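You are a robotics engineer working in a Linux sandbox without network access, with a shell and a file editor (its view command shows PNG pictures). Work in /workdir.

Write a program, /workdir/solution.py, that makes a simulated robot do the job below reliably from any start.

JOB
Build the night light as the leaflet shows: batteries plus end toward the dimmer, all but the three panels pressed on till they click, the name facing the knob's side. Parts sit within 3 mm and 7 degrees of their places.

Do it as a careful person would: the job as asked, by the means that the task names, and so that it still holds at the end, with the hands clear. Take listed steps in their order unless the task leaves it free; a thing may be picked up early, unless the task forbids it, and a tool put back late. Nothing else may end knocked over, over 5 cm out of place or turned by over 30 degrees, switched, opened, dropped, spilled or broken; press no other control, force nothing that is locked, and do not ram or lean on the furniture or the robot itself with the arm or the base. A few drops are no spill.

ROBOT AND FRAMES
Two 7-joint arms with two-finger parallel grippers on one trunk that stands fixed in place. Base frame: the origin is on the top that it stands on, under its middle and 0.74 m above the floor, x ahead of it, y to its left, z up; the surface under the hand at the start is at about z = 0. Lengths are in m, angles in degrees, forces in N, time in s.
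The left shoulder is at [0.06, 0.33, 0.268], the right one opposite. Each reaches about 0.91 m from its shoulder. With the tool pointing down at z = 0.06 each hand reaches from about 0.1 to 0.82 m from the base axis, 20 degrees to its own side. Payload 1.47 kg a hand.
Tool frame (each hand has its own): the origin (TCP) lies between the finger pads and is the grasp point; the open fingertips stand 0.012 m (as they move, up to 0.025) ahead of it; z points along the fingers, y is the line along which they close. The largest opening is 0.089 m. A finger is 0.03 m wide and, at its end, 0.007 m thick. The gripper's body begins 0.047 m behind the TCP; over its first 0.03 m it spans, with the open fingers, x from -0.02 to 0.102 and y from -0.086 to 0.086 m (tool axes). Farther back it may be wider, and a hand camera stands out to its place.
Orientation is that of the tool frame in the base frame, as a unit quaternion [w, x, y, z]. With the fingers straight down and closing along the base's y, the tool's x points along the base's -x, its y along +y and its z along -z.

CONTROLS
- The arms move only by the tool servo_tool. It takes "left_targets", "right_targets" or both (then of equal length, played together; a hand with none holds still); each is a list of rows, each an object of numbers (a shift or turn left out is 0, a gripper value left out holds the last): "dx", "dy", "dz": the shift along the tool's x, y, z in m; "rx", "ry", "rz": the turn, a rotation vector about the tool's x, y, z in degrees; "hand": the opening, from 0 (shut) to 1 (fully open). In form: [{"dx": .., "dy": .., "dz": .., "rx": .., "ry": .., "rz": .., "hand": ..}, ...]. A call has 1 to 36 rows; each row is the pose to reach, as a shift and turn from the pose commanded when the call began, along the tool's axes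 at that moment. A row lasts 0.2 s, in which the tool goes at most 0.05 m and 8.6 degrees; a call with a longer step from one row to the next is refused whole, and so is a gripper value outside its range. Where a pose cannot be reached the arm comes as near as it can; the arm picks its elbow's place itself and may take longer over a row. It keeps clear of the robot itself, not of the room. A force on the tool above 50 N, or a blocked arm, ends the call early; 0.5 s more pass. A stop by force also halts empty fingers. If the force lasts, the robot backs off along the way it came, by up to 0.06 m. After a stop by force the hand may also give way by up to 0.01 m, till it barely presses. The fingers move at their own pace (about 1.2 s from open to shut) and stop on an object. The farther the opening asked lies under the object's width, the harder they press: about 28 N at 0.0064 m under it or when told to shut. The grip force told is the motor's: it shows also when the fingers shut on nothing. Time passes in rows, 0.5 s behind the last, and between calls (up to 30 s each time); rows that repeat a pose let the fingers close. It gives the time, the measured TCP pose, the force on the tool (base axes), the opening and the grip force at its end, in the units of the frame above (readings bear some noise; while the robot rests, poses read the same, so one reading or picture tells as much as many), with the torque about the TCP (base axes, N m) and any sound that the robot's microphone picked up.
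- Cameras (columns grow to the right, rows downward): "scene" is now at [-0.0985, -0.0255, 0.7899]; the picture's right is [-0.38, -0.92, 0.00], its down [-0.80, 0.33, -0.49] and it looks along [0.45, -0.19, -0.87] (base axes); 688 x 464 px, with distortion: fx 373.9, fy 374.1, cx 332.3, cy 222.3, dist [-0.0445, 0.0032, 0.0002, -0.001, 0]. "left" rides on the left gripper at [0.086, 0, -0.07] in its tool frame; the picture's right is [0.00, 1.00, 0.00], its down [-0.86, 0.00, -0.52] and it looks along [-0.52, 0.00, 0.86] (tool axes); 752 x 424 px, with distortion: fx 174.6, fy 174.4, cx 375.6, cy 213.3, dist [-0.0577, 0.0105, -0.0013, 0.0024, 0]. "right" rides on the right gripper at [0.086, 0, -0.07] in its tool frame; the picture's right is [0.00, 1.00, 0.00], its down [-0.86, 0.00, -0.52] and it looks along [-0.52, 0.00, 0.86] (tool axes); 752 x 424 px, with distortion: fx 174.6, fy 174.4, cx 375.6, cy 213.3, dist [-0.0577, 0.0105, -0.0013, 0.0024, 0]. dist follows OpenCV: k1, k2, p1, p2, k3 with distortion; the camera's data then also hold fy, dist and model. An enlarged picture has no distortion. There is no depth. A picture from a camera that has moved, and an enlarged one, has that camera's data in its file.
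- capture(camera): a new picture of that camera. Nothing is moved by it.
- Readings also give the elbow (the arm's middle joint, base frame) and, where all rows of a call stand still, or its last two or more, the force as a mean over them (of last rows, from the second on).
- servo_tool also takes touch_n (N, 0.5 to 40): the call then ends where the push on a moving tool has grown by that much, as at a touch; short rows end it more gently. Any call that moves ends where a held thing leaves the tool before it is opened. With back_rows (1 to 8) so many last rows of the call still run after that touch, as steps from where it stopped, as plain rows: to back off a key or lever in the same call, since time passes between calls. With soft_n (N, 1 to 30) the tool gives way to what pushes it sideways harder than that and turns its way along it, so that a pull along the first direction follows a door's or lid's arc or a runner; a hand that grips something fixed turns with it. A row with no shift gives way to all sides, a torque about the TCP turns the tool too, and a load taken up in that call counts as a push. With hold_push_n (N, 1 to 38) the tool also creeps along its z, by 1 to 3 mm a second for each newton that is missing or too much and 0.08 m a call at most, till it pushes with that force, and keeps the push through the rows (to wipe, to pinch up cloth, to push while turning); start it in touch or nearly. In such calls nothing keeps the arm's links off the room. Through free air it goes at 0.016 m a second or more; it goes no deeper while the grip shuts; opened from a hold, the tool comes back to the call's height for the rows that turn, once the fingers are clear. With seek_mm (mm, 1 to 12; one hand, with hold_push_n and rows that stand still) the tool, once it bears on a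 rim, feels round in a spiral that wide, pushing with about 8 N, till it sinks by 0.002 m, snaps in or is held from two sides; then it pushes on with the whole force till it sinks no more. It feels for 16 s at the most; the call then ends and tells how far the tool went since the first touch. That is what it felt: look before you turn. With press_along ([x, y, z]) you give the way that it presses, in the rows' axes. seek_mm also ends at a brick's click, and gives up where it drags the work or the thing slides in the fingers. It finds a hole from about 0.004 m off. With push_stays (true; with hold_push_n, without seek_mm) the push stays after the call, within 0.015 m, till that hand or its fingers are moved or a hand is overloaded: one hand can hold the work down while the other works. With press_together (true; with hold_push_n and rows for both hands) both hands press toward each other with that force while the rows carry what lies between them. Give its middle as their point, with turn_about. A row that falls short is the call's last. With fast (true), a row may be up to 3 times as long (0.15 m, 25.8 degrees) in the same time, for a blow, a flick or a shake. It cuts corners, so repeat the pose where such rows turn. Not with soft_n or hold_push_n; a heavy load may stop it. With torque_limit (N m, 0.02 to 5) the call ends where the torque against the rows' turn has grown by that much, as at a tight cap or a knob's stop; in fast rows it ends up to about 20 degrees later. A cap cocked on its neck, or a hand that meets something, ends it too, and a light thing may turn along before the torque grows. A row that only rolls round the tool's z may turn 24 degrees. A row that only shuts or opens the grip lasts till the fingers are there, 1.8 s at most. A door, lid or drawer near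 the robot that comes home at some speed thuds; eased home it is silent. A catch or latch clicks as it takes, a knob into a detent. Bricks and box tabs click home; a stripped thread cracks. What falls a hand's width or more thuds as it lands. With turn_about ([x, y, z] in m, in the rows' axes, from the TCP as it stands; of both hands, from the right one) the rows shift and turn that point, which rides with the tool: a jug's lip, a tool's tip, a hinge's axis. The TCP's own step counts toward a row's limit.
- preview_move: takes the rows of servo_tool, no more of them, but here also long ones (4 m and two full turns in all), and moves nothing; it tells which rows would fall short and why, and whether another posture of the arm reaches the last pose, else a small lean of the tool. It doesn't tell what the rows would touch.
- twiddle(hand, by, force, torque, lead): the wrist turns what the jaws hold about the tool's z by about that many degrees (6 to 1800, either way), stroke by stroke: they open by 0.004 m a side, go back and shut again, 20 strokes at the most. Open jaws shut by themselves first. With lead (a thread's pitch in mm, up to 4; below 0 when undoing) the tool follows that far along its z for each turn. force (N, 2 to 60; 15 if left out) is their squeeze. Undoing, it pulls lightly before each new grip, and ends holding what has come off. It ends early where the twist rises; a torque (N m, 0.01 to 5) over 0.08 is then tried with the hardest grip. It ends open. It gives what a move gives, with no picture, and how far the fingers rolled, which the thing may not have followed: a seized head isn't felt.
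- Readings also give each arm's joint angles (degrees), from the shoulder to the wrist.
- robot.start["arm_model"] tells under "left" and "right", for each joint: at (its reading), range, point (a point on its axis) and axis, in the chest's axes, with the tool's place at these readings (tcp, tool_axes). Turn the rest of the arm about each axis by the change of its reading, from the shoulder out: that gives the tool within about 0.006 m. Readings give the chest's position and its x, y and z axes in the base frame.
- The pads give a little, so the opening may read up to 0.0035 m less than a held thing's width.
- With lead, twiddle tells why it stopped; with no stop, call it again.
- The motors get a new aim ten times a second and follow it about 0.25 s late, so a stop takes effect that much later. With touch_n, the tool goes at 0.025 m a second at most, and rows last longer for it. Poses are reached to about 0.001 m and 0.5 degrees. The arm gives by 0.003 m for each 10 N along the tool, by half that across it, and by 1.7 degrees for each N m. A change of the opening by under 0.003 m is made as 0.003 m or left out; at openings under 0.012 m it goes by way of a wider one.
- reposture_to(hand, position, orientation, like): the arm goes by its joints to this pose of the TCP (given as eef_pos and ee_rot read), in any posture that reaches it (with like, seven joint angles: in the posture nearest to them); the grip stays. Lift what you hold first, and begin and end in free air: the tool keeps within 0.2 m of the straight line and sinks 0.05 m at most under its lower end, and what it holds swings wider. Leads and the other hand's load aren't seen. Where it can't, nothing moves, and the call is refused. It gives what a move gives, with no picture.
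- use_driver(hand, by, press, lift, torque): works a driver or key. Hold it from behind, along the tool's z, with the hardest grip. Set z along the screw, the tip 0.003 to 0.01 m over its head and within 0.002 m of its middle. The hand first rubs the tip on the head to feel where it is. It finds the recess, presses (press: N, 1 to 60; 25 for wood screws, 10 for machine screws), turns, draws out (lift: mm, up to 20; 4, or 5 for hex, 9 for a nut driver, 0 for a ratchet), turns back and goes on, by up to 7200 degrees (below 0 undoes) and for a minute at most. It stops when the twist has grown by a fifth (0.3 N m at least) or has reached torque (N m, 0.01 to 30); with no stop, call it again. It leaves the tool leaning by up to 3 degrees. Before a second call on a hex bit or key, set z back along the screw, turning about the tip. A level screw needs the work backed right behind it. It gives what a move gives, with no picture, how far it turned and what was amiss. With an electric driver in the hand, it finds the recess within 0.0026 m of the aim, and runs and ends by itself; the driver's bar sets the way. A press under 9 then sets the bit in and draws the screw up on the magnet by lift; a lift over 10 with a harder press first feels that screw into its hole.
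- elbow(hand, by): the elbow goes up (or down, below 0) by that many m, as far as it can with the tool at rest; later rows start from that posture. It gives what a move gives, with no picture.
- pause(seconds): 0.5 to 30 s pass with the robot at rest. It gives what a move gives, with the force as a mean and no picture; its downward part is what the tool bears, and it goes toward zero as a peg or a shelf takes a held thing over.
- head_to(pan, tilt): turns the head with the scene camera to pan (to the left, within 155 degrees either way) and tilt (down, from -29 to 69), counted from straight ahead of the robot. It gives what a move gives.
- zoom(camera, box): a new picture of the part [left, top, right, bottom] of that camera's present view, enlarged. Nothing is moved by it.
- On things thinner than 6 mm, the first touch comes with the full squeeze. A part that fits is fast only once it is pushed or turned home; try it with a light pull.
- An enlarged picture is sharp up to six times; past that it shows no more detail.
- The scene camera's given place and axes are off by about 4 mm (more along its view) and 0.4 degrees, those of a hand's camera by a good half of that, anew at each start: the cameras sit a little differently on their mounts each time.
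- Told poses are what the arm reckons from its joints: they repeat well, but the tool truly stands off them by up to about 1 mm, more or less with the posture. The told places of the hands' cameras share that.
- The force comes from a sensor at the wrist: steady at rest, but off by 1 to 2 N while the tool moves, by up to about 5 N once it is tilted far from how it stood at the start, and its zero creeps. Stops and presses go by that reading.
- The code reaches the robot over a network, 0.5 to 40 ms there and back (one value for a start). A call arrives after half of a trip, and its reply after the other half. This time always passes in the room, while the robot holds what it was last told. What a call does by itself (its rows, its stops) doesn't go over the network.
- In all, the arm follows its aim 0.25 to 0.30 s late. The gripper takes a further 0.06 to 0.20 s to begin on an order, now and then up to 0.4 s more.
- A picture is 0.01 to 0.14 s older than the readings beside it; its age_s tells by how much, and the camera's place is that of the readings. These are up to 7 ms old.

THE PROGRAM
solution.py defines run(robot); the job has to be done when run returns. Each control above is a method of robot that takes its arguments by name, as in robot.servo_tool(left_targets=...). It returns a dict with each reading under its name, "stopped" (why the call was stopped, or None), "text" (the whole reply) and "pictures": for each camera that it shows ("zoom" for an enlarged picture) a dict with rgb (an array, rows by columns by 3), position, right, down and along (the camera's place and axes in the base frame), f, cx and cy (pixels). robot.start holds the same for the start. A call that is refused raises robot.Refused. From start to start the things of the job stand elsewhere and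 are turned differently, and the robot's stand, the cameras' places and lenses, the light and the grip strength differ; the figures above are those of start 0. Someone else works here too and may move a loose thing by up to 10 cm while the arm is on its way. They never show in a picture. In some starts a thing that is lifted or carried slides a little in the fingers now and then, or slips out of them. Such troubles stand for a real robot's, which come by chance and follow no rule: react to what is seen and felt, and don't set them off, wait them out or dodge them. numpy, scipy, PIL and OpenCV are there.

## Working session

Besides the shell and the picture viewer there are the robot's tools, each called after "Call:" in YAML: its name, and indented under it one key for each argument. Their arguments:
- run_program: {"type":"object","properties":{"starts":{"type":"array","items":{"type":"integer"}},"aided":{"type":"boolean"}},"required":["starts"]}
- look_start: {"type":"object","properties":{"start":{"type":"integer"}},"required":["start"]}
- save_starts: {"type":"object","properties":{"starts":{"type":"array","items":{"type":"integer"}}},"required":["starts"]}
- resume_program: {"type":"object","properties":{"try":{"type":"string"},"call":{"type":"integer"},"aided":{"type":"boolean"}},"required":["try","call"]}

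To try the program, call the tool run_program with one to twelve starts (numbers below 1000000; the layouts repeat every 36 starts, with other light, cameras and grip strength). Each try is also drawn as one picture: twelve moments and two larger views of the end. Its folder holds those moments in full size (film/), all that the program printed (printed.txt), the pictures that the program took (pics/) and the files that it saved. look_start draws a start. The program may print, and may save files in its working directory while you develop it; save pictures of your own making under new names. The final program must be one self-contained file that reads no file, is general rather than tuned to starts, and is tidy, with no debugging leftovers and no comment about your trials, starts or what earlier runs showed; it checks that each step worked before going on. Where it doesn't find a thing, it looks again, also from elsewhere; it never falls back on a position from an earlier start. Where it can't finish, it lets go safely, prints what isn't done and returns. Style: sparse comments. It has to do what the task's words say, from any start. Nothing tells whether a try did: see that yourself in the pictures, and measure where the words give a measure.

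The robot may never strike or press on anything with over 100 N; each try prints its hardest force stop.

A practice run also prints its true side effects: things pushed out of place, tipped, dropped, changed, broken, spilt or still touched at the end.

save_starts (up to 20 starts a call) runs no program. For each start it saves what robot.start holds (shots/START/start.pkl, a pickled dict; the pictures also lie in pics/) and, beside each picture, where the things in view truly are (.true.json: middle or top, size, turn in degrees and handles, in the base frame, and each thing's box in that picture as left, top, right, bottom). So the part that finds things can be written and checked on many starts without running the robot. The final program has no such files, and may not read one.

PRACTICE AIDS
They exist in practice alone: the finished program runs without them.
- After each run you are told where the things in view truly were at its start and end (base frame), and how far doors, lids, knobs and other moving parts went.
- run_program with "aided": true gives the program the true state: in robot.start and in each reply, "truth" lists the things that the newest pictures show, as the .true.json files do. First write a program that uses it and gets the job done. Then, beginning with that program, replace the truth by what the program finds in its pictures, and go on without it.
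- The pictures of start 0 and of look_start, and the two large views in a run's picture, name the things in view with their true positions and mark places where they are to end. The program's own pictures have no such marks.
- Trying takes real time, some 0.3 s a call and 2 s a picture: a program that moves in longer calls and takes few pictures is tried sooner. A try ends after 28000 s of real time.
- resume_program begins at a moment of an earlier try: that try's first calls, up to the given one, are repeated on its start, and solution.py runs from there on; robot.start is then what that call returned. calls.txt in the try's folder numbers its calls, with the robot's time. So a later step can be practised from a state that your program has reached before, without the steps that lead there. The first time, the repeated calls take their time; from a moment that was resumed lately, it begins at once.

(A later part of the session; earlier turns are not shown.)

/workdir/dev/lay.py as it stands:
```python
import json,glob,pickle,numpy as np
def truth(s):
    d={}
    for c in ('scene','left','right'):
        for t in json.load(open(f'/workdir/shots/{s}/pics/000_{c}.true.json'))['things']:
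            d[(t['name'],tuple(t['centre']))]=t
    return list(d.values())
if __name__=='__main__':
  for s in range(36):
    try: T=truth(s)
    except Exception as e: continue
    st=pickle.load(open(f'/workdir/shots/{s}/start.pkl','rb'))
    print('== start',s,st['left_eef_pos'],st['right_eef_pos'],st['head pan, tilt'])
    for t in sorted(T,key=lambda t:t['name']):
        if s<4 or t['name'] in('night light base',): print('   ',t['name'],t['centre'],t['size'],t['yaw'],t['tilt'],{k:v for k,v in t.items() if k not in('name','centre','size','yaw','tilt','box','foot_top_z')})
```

View /workdir/start0/pics/000_scene.png

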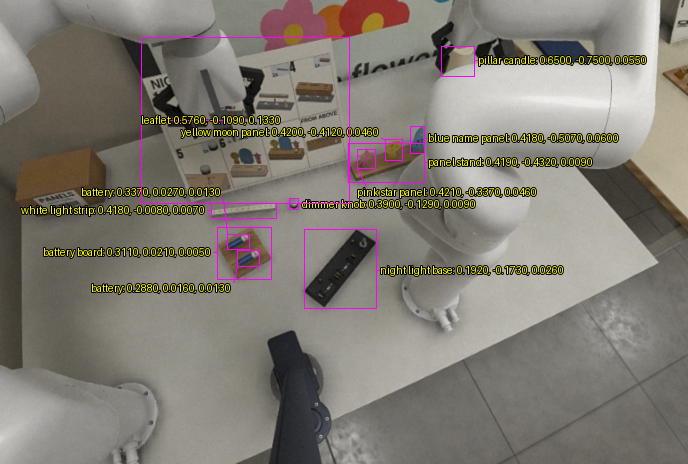

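```bash
cd /workdir && ls pics; cat dev/plotlay.py dev/mont.py; python3 dev/lay.py | head -60; python3 -c "
import pickle
s=pickle.load(open('shots/0/start.pkl','rb'))
print(s.keys()); print(s['arm_model']); print(s['text'][:3000])"
```

```text
lay0.png
lay1.png
lay2.png
m.png
m2.png
import sys; sys.path.insert(0,'/workdir/dev')
from lay import *
import cv2
S=400
col={'night light base':(40,40,40),'wooden cover':(60,120,200),'battery':(255,0,0),'battery board':(100,180,220),'white light strip':(0,170,0),'dimmer knob':(0,0,255),'panel stand':(30,90,140),'leaflet':(150,150,150),'pink star panel':(200,0,255),'yellow moon panel':(0,220,255),'blue name panel':(255,150,0)}
names=set()
for g in range(3):
  tiles=[]
  for s in range(g*12,g*12+12):
    W,H=520,400
    im=np.full((H,W,3),255,np.uint8)
    P=lambda x,y:(int(W/2-(y+0.08)*S*0.9),int(H-50-x*S*0.9))
    for y in(0.33,-0.33): cv2.circle(im,P(0.06,y),int(.065*S*.9),(0,0,0),1)
    cv2.circle(im,P(0,0),3,(0,0,0),-1)
    for t in truth(s):
        names.add(t['name'])
        a=np.radians(t['yaw']);u=np.array([np.cos(a),np.sin(a)]);v=np.array([-u[1],u[0]]);c=np.array(t['centre'][:2])
        pts=np.array([P(*(c+i*u*t['size'][0]/2+j*v*t['size'][1]/2)) for i,j in((1,1),(1,-1),(-1,-1),(-1,1))])
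        cv2.polylines(im,[pts],True,col.get(t['name'],(255,0,255)),2 if t['name'] in col else 1)
        if t['name'] in('night light base','wooden cover','white light strip','battery'):cv2.circle(im,P(*(c+u*t['size'][0]*.42)),2,(0,0,255),-1)
        if t['name'] not in col: cv2.putText(im,t['name'],P(*c),0,.35,(255,0,255))
    cv2.putText(im,str(s),(5,20),0,.7,(0,0,0),2); cv2.rectangle(im,(0,0),(W-1,H-1),(0,0,0),1)
    tiles.append(im)
  cv2.imwrite(f'/workdir/pics/lay{g}.png',np.vstack([np.hstack(tiles[i*4:i*4+4]) for i in range(3)]))
print(names)
from collections import defaultdict
D=defaultdict(list)
for s in range(36):
    for t in truth(s): D[t['name']].append(t)
for n,L in D.items():
    c=np.array([t['centre'] for t in L]); print(n,len(L),c.min(0),c.max(0),set(tuple(t['size']) for t in L),set(t['tilt'] for t in L))
import sys,cv2,numpy as np
def mont(files,out,cols=2,scale=1.0):
    ims=[cv2.imread(f) if isinstance(f,str) else f for f in files]
    H=max(i.shape[0] for i in ims);W=max(i.shape[1] for i in ims)
    T=[]
    for f,i in zip(files,ims):
        t=np.zeros((H,W,3),np.uint8);t[:i.shape[0],:i.shape[1]]=i
        if scale!=1: t=cv2.resize(t,None,fx=scale,fy=scale,interpolation=cv2.INTER_AREA if scale<1 else cv2.INTER_CUBIC)
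        if isinstance(f,str): cv2.putText(t,f.split('/')[-1][:-4],(4,14),0,.45,(0,0,255),1)
        T.append(t)
    while len(T)%cols:T.append(np.zeros_like(T[0]))
    cv2.imwrite(out,np.vstack([np.hstack(T[i:i+cols]) for i in range(0,len(T),cols)]))
if __name__=='__main__':
    mont(sys.argv[4:],sys.argv[1],int(sys.argv[2]),float(sys.argv[3]))
== start 0 [0.3906, -0.0289, 0.3323] [0.4042, -0.523, 0.3042] [-22.6, 60.5]
    battery [0.288, 0.016, 0.013] [0.049, 0.014, 0.015] -78.0 9 {}
    battery [0.337, 0.027, 0.013] [0.049, 0.014, 0.015] -78.0 9 {}
    battery board [0.311, 0.021, 0.005] [0.09, 0.1, 0.009] -78.0 0 {}
    blue name panel [0.418, -0.507, 0.06] [0.072, 0.004, 0.11] -91.0 0 {}
    dimmer knob [0.39, -0.129, 0.009] [0.022, 0.022, 0.017] 76.0 0 {}
    leaflet [0.576, -0.109, 0.133] [0.42, 0.193, 0.265] -93.0 0 {}
    night light base [0.192, -0.173, 0.026] [0.196, 0.058, 0.052] -60.0 0 {}
    panel stand [0.419, -0.432, 0.009] [0.26, 0.05, 0.017] -91.0 0 {}
    pillar candle [0.65, -0.75, 0.055] [0.068, 0.068, 0.11] -83.0 0 {}
    pink star panel [0.421, -0.337, 0.046] [0.048, 0.004, 0.081] -91.0 0 {}
    white light strip [0.418, -0.008, 0.007] [0.156, 0.014, 0.014] 75.0 0 {}
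    wooden cover [0.266, -0.471, 0.018] [0.196, 0.058, 0.036] 26.0 0 {}
    yellow moon panel [0.42, -0.412, 0.046] [0.046, 0.004, 0.082] -91.0 0 {}
== start 1 [0.3858, -0.0668, 0.3368] [0.3827, -0.4066, 0.3127] [-43.5, 62.0]
    battery [0.165, -0.097, 0.013] [0.049, 0.014, 0.015] -117.0 9 {}
    battery [0.209, -0.12, 0.013] [0.049, 0.014, 0.015] -117.0 9 {}
    battery board [0.186, -0.108, 0.005] [0.09, 0.1, 0.009] -117.0 0 {}
    blue name panel [0.381, -0.572, 0.06] [0.072, 0.004, 0.11] -83.0 0 {}
    dimmer knob [0.067, -0.068, 0.009] [0.022, 0.022, 0.017] -136.0 0 {}
    leaflet [0.593, -0.27, 0.133] [0.42, 0.193, 0.265] -82.0 0 {}
    night light base [0.308, -0.261, 0.026] [0.196, 0.058, 0.052] -162.0 0 {}
    panel stand [0.372, -0.498, 0.009] [0.26, 0.05, 0.017] -83.0 0 {}
    pink star panel [0.361, -0.403, 0.046] [0.048, 0.004, 0.081] -83.0 0 {}
    white light strip [0.4, 0.039, 0.007] [0.156, 0.014, 0.014] 174.0 0 {}
    wooden cover [0.099, -0.501, 0.018] [0.196, 0.058, 0.036] -147.0 0 {}
    yellow moon panel [0.37, -0.478, 0.046] [0.046, 0.004, 0.082] -83.0 0 {}
== start 2 [0.4625, -0.0168, 0.3431] [0.3801, -0.3746, 0.3017] [-23.1, 65.6]
    battery [0.179, -0.001, 0.013] [0.049, 0.014, 0.015] -109.0 9 {}
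    battery [0.226, -0.017, 0.013] [0.049, 0.014, 0.015] -109.0 9 {}
    battery board [0.202, -0.009, 0.005] [0.09, 0.1, 0.009] -109.0 0 {}
    blue name panel [0.344, -0.45, 0.06] [0.072, 0.004, 0.11] -106.0 0 {}
    dimmer knob [0.392, 0.114, 0.009] [0.022, 0.022, 0.017] -75.0 0 {}
    leaflet [0.629, -0.095, 0.133] [0.42, 0.193, 0.265] -92.0 0 {}
    night light base [0.235, -0.246, 0.026] [0.196, 0.058, 0.052] 89.0 0 {}
    panel stand [0.365, -0.378, 0.009] [0.26, 0.05, 0.017] -106.0 0 {}
    pink star panel [0.391, -0.287, 0.046] [0.048, 0.004, 0.081] -106.0 0 {}
    white light strip [0.121, 0.097, 0.007] [0.156, 0.014, 0.014] 2.0 0 {}
    wooden cover [0.377, -0.104, 0.018] [0.196, 0.058, 0.036] -50.0 0 {}
    yellow moon panel [0.371, -0.359, 0.046] [0.046, 0.004, 0.082] -106.0 0 {}
== start 3 [0.3899, 0.0364, 0.2419] [0.4386, -0.4156, 0.2914] [-6.7, 62.1]
    battery [0.118, 0.037, 0.013] [0.049, 0.014, 0.015] -54.0 9 {}
    battery [0.159, 0.067, 0.013] [0.049, 0.014, 0.015] -54.0 9 {}
    battery board [0.138, 0.051, 0.005] [0.09, 0.1, 0.009] -54.0 0 {}
    blue name panel [0.56, -0.265, 0.06] [0.072, 0.004, 0.11] -43.0 0 {}
    dimmer knob [0.087, 0.132, 0.009] [0.022, 0.022, 0.017] 6.0 0 {}
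    leaflet [0.482, 0.027, 0.133] [0.42, 0.193, 0.265] -47.0 0 {}
    night light base [0.295, -0.064, 0.026] [0.196, 0.058, 0.052] 166.0 0 {}
    panel stand [0.505, -0.213, 0.009] [0.26, 0.05, 0.017] -43.0 0 {}
    pink star panel [0.436, -0.148, 0.046] [0.048, 0.004, 0.081] -43.0 0 {}
    white light strip [0.146, -0.242, 0.007] [0.156, 0.014, 0.014] -86.0 0 {}
    wooden cover [0.328, -0.31, 0.018] [0.196, 0.058, 0.036] 29.0 0 {}
    yellow moon panel [0.491, -0.199, 0.046] [0.046, 0.004, 0.082] -43.0 0 {}
== start 4 [0.3888, -0.0445, 0.2987] [0.4066, -0.5059, 0.298] [-21.8, 57.9]
    night light base [0.333, -0.176, 0.026] [0.196, 0.058, 0.052] 153.0 0 {}
== start 5 [0.4276, 0.1773, 0.2851] [0.4208, -0.1935, 0.2501] [-1.0, 64.6]
    night light base [0.348, 0.013, 0.026] [0.196, 0.058, 0.052] 145.0 0 {}
== start 6 [0.3901, -0.0325, 0.3088] [0.4059, -0.496, 0.2962] [-31.1, 57.9]
    night light base [0.393, -0.121, 0.026] [0.196, 0.058, 0.052] -82.0 0 {}
== start 7 [0.46, -0.0521, 0.2668] [0.4015, -0.4994, 0.2767] [-17.9, 63.8]
dict_keys(['stopped', 'text', 'time', 'left_eef_pos', 'left_ee_rot', 'left_ft_force', 'left_moment', 'left_opening', 'left_grip_force', 'left_joint angles', 'left_elbow', 'right_eef_pos', 'right_ee_rot', 'right_ft_force', 'right_moment', 'right_opening', 'right_grip_force', 'right_joint angles', 'right_elbow', 'chest position', 'chest axes', 'head pan, tilt', 'pictures', 'arm_model'])
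{'left': {'at': [43.02, 1.78, 4.45, 97.73, -0.21, 80.49, -132.55], 'range': [[-175.0, 175.0], [-116.0, 118.0], [-175.0, 175.0], [-3.0, 181.0], [-175.0, 175.0], [-95.0, 178.0], [-175.0, 175.0]], 'point': [[0.06, 0.33, 0.0], [0.06, 0.33, 0.0], [0.0667, 0.3238, 0.2929], [0.1021, 0.2851, 0.2913], [0.3392, 0.0268, 0.3111], [0.3392, 0.0268, 0.3111], [0.3906, -0.0292, 0.2141]], 'axis': [[0.0, 0.0, -1.0], [0.6822, 0.7312, 0.0], [-0.0227, 0.0212, -0.9995], [0.7369, 0.676, -0.0024], [-0.6664, 0.727, 0.1652], [0.7373, 0.6756, 0.0011], [-0.0009, -0.0007, 1.0]], 'slides': [False, False, False, False, False, False, False], 'tcp': [0.3907, -0.0291, 0.0643], 'tool_axes': [[-1.0, 0.0009, -0.0009], [0.0009, 1.0, 0.0007], [0.0009, 0.0007, -1.0]]}, 'right': {'at': [-68.66, -20.26, 33.51, 121.0, 11.36, 76.39, 140.49], 'range': [[-175.0, 175.0], [-116.0, 118.0], [-175.0, 175.0], [-3.0, 181.0], [-175.0, 175.0], [-95.0, 178.0], [-175.0, 175.0]], 'point': [[0.06, -0.33, 0.0], [0.06, -0.33, 0.0], [0.0231, -0.2355, 0.2749], [0.065, -0.2632, 0.2901], [0.3453, -0.4746, 0.2832], [0.3453, -0.4746, 0.2832], [0.4039, -0.523, 0.1862]], 'axis': [[0.0, 0.0, 1.0], [0.9315, 0.3639, 0.0], [-0.126, 0.3226, 0.9381], [0.5882, 0.7858, -0.1912], [0.7497, -0.6184, -0.2357], [0.6364, 0.7713, 0.0002], [-0.0002, 0.0004, -1.0]], 'slides': [False, False, False, False, False, False, False], 'tcp': [0.4039, -0.5229, 0.0364], 'tool_axes': [[-1.0, 0.0002, 0.0002], [0.0002, 1.0, 0.0004], [-0.0002, 0.0004, -1.0]]}}
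time: 0.0
left_eef_pos: [0.3906, -0.0289, 0.3323]
left_ee_rot: [0.0, 0.001, 1.0, 0.0]
left_ft_force: [0.0, 0.0, 0.0]
left_moment: [0.0, 0.0, 0.0]
left_opening: 0.0888
left_grip_force: 0.0
left_joint angles: [43.0, 1.8, 4.5, 97.7, -0.2, 80.5, -132.6]
left_elbow: [0.102, 0.2848, 0.5588]
right_eef_pos: [0.4042, -0.523, 0.3042]
right_ee_rot: [0.0, 0.0, 1.0, 0.0]
right_ft_force: [0.0, 0.0, 0.0]
right_moment: [0.0, 0.0, 0.0]
right_opening: 0.0888
right_grip_force: 0.0
right_joint angles: [-68.7, -20.3, 33.5, 121.0, 11.4, 76.4, 140.5]
right_elbow: [0.0649, -0.2631, 0.5579]
chest position: [0.0, 0.0001, 0.2679]
chest axes: [[1.0, 0.0, 0.0], [0.0, 1.0, 0.0], [0.0, 0.0, 1.0]]
head pan, tilt: [-22.6, 60.5]Exception ignored on flushing sys.stdout:
BrokenPipeError: [Errno 32] Broken pipe
```

View /workdir/pics/lay0.png

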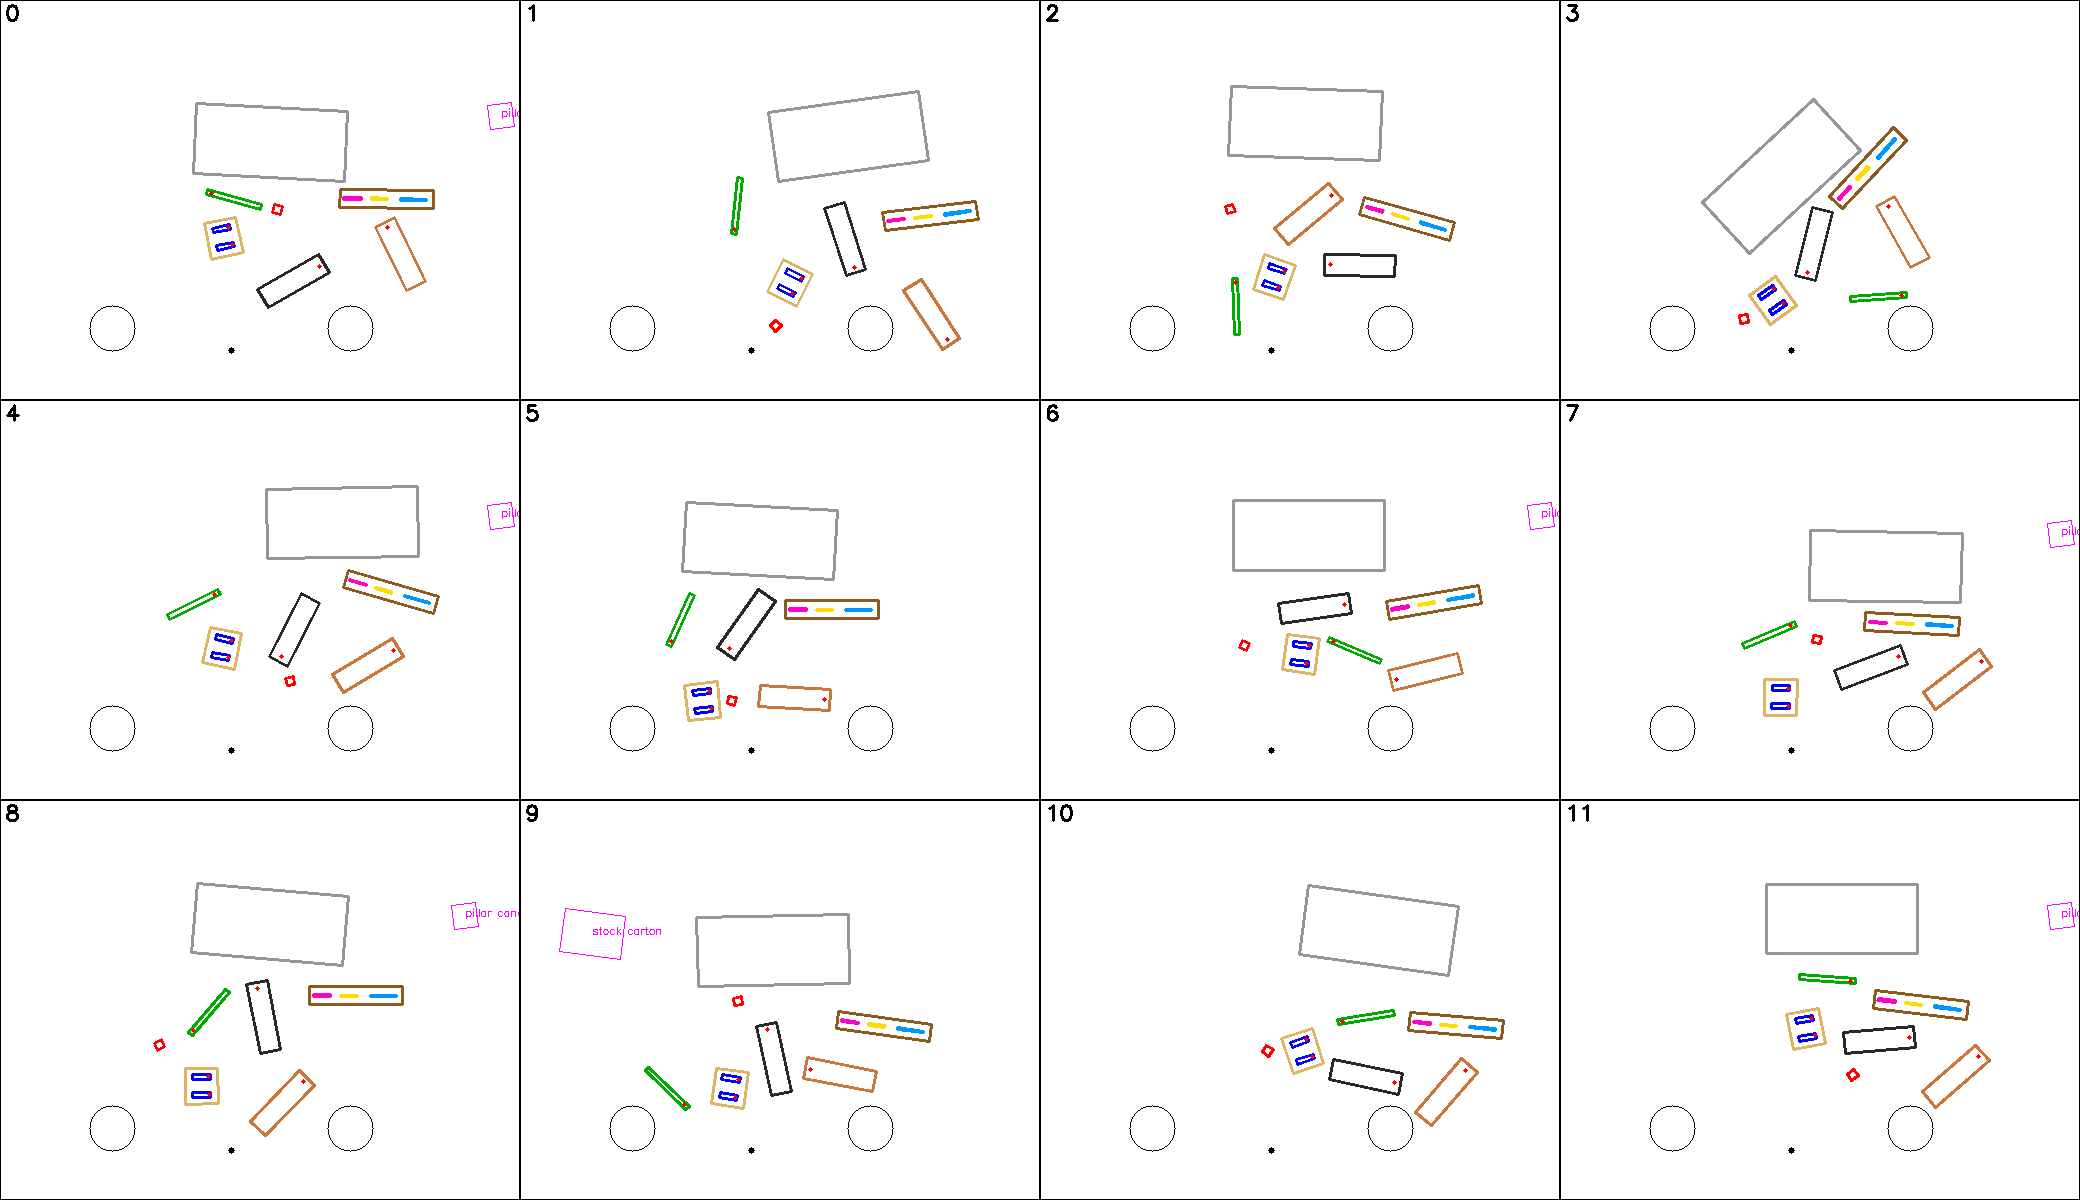

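View /workdir/pics/lay1.png

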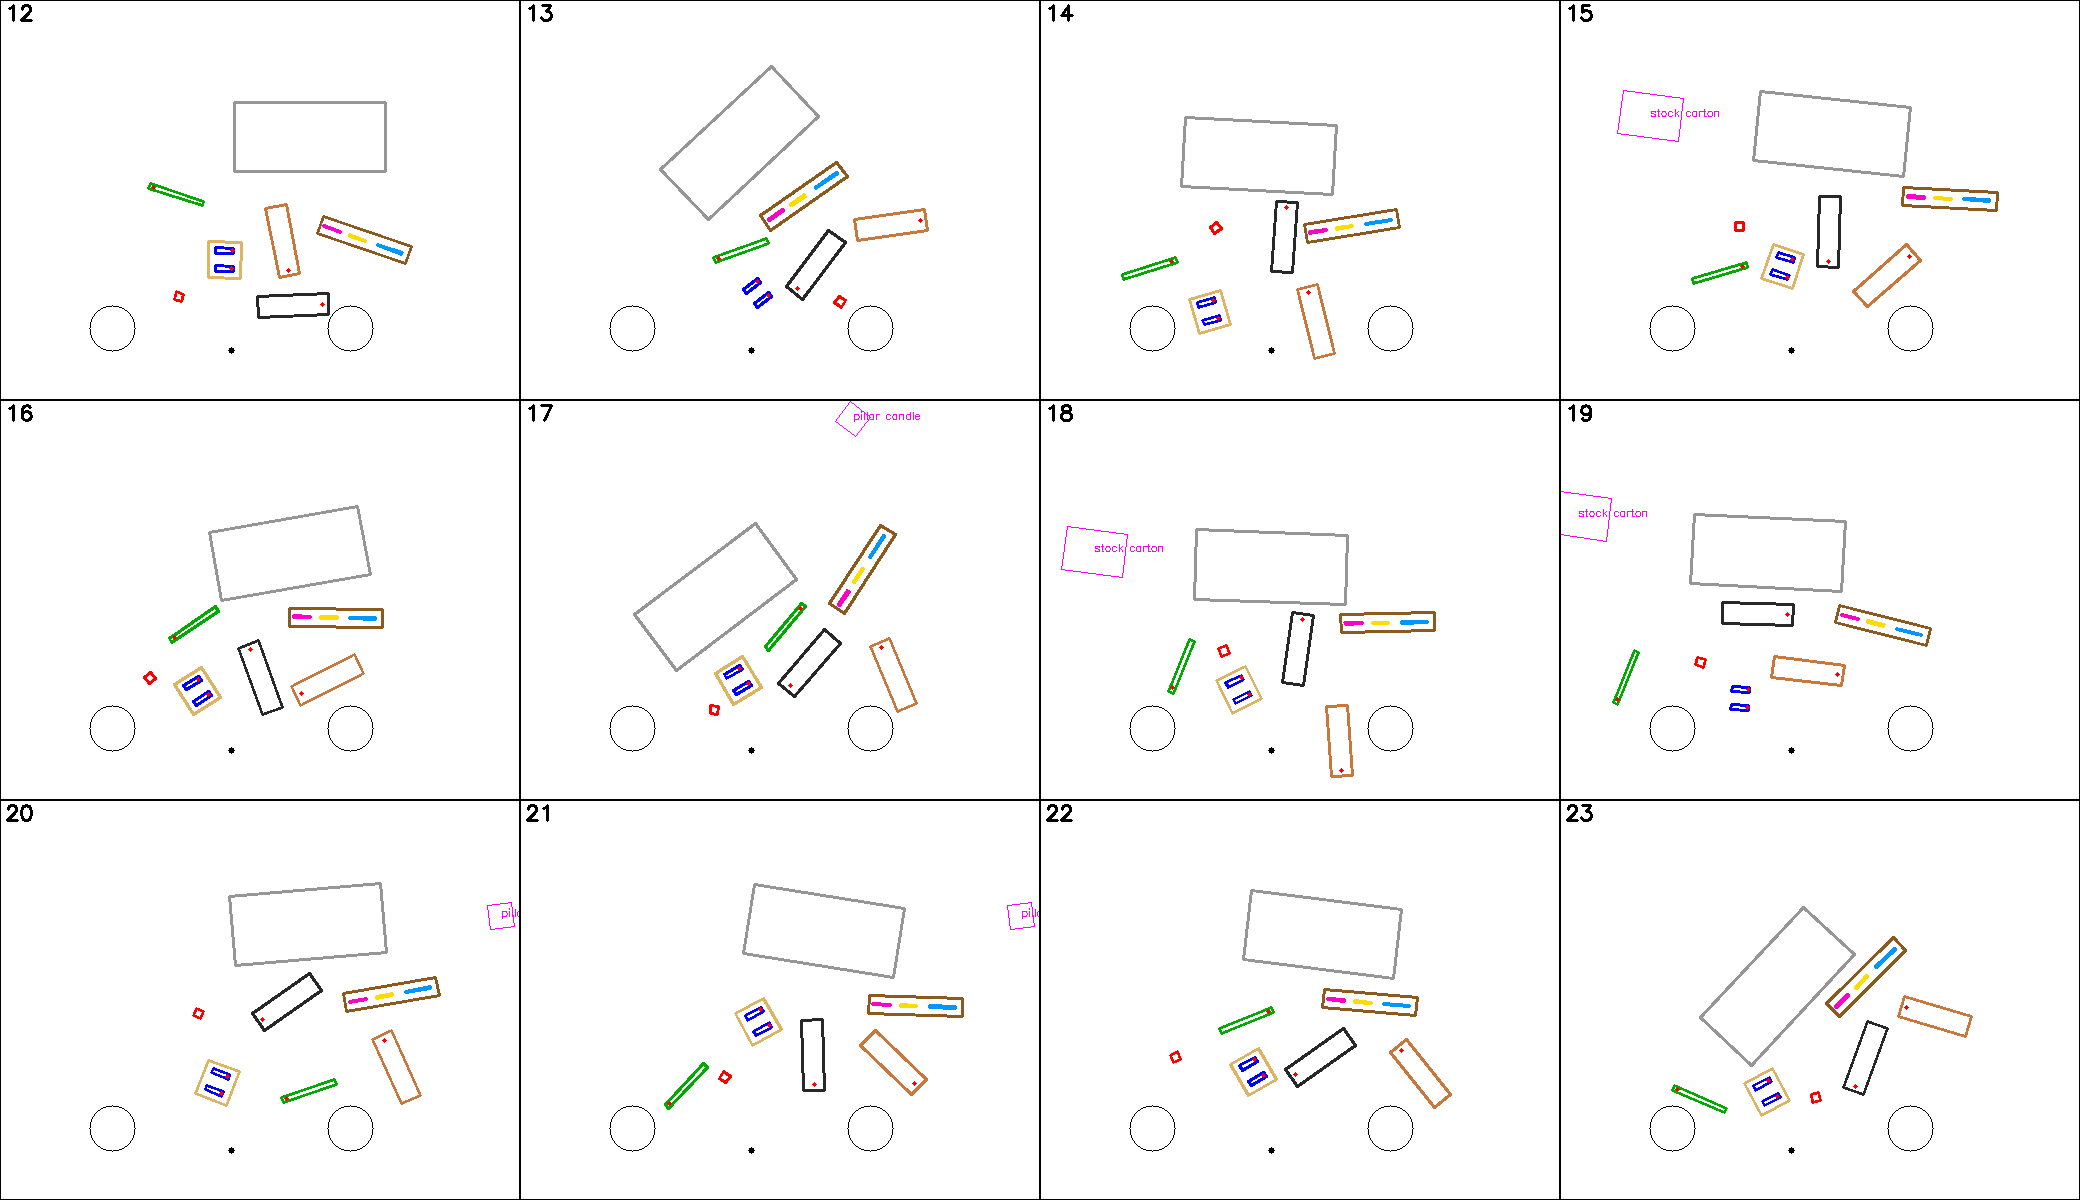

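View /workdir/pics/lay2.png

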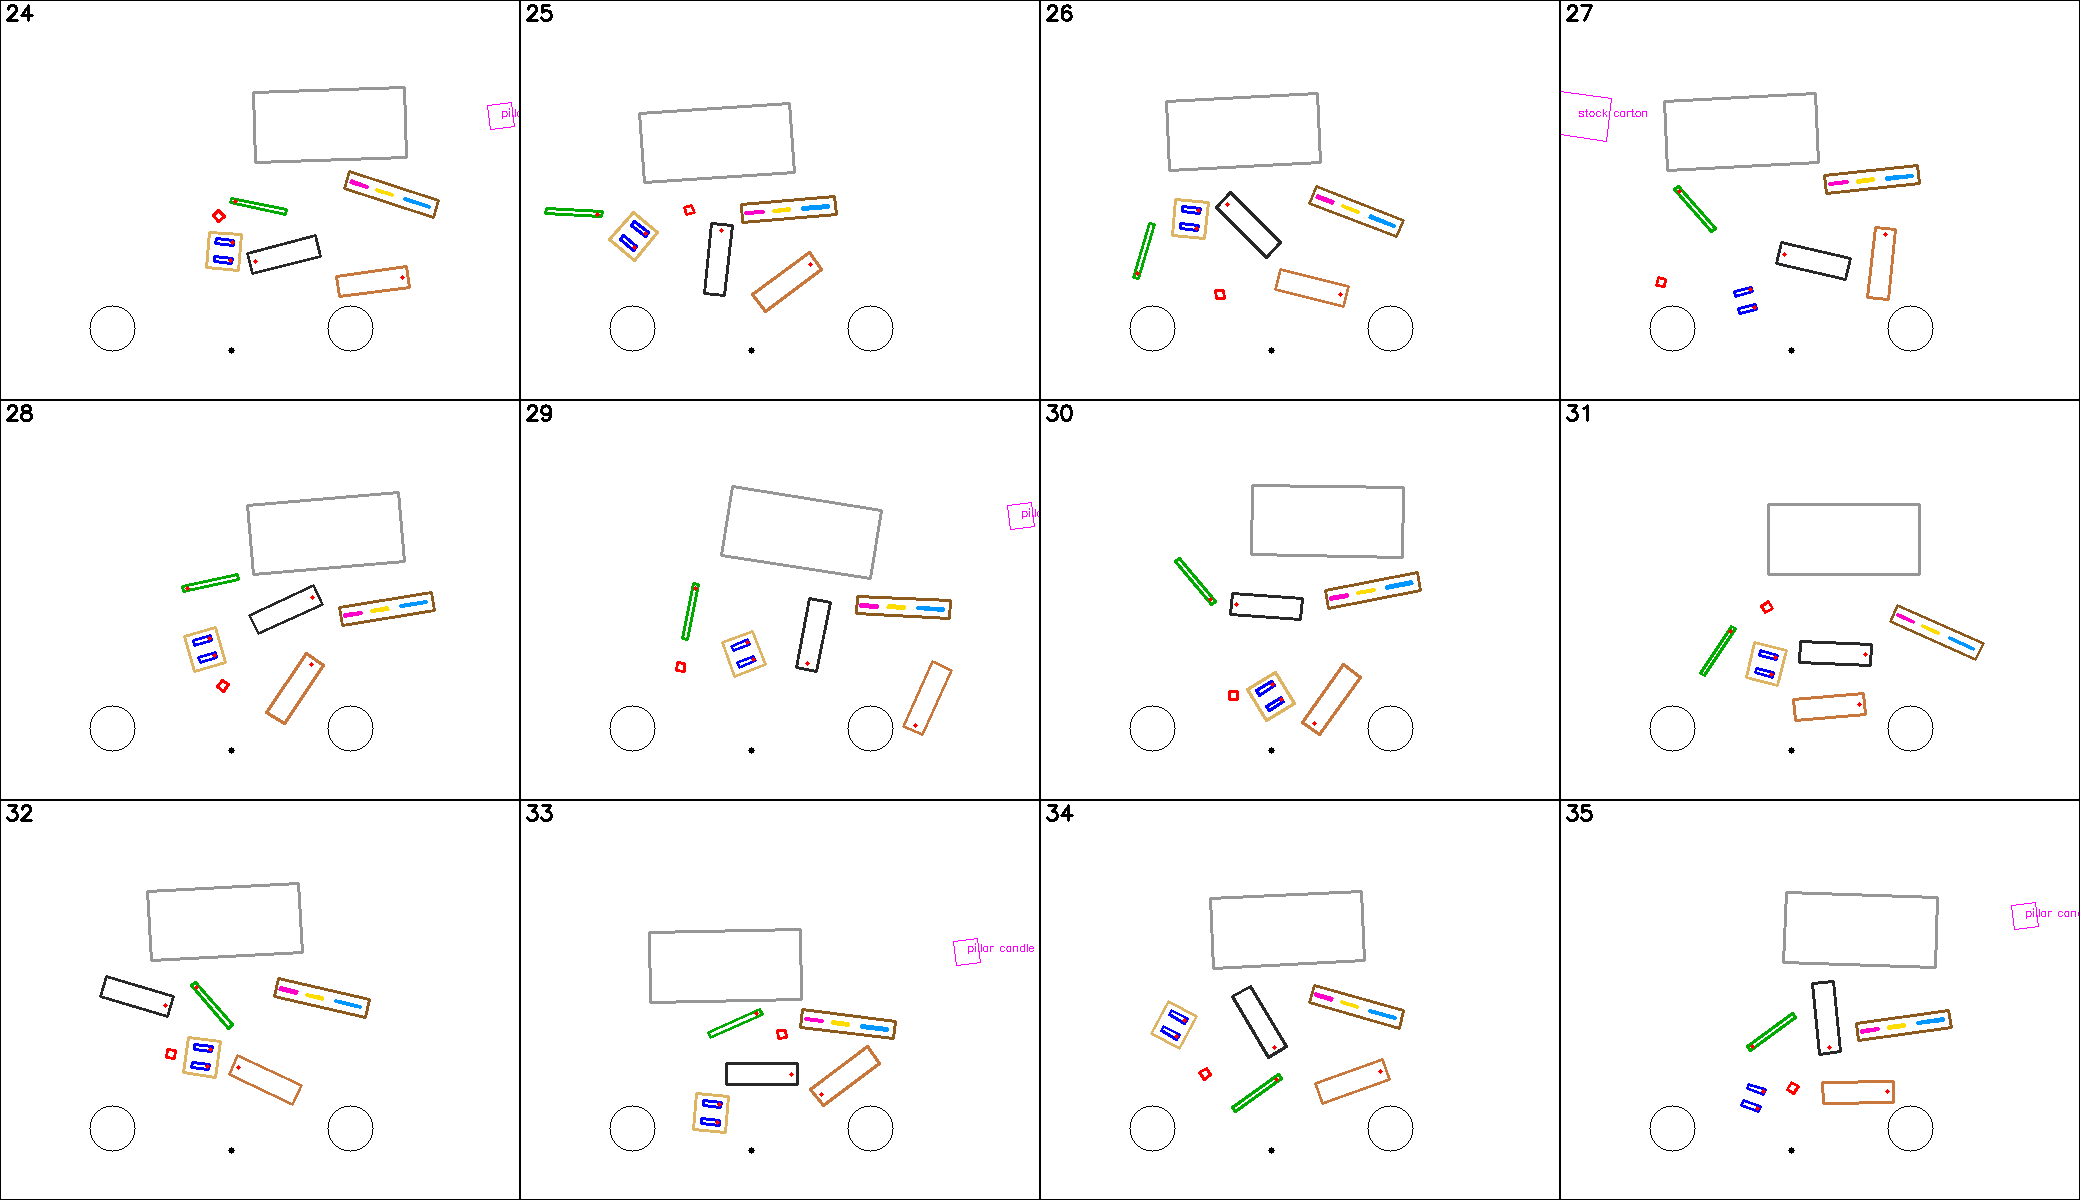

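```bash
cd /workdir && ls runs/007_start27 && sed -n 78,140p solution.py && python3 dev/mont.py pics/m.png 3 0.9 runs/007_start27/gz0.png runs/007_start27/gz1.png runs/007_start27/gz2.png runs/007_start27/gz3.png runs/007_start27/sc0.png runs/007_start27/g0.png
```

```text
calls.txt
film
film.png
g0.pkl
g0.png
g1.pkl
g1.png
g2.pkl
g2.png
g3.pkl
g3.png
gr0.pkl
gr0.png
gr1.pkl
gr1.png
gr2.pkl
gr2.png
gr3.pkl
gr3.png
gz0.pkl
gz0.png
gz1.pkl
gz1.png
gz2.pkl
gz2.png
gz3.pkl
gz3.png
pics
printed.txt
sc0.pkl
sc0.png
sc1.pkl
sc1.png
sc2.pkl
sc2.png
sc3.pkl
sc3.png
solution.py
def run(robot):
    b = B(robot)
    goto(b, 'right', [0.25, -0.55, 0.3], down(0))
    goto(b, 'left', [0.36, 0.08, 0.12], down(0))
    def rd(tag):
        L = b.last; print(tag, L['time'], L['left_eef_pos'], L['left_ee_rot'], L['left_ft_force'], L['left_opening'], L['stopped'])
    for i in range(2):
        b.last = robot.pause(seconds=0.5); rd('pause')
    r = robot.zoom(camera='left', box=[300, 200, 450, 300]); print(r.keys())
    for ax in ('dx', 'dy', 'dz'):
        for d in (.0003, .0003, .0003, .0003, -.0003, -.0003, -.0003, -.0003, .002, -.002):
            b.last = robot.servo_tool(left_targets=[{ax: d}]); rd(f'{ax} {d}')
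    for d in (.2, .2, .2, -.2, -.2, -.2):
        b.last = robot.servo_tool(left_targets=[{'rz': d}]); rd(f'rz {d}')
    for hnd in (.75, .5, .3, .15, .05, 0):
        b.last = robot.servo_tool(left_targets=[{'hand': hnd}]); rd(f'hand {hnd}')
    goto(b, 'left', [0.36, 0.08, 0.04], down(0))
    b.go('left', [0.36, 0.08, 0.015], down(0), step=.002, touch_n=3); print(b.last['text'])
    b.last = robot.pause(seconds=0.5); rd('pause')
    b.last = robot.servo_tool(left_targets=[{'dz': .001}]); rd('down 1')
    b.last = robot.servo_tool(left_targets=[{'dz': .001}]); rd('down 1')
    b.last = robot.servo_tool(left_targets=[{'dz': -.04}]); rd('up')
    P = np.array([0.247, -0.062, 0]) + Rz(77) @ [0, .012, 0]
    goto(b, 'left', P + [0, 0, .08], down(77))
    goto(b, 'left', P + [0, 0, .048], down(77))
    b.go('left', P + [0, 0, .025], down(77), step=.002, touch_n=3)
    b.last = robot.pause(seconds=0.5); rd('pause')
    b.last = robot.servo_tool(left_targets=[{'dz': -.04}]); rd('up')
    goto(b, 'left', [0.3, 0.05, 0.2], down(0), hand=0.25)
    goto(b, 'right', [0.3, -0.25, 0.26], down(0))
    goto(b, 'right', [0.3, -0.17, 0.24], down(90))
    for k, (yaw, hnd) in enumerate([(0, .25), (90, .25), (90, 1.), (180, 1.)]):
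        goto(b, 'left', [0.3, 0.05, 0.2], down(yaw), hand=hnd, minrows=8)
        robot.head_to(pan=5, tilt=50)
        r = b.cap('right', f'g{k}'); 
        pic = b.cap('scene', f'sc{k}')['pictures']['scene']; u = proj(pic, [0.3, .05, .25])
        b.zoom('scene', [u[0] - 110, u[1] - 75, u[0] + 110, u[1] + 75], f'gz{k}')
        zoom_on(b, 'right', corners([.3, .05, .21], [.1, .1, .08], 0), f'gr{k}')
        print(b.last['left_eef_pos'], b.last['left_ee_rot'], b.last['left_joint angles'], b.last['right_joint angles'])
    r = robot.preview_move(left_targets=[{'dx': .3, 'dy': -.3}, {'dx': .3, 'dy': -.3, 'rz': -170}, {'dx': -.28, 'dy': .1, 'dz': .15}])
    print(r)
```

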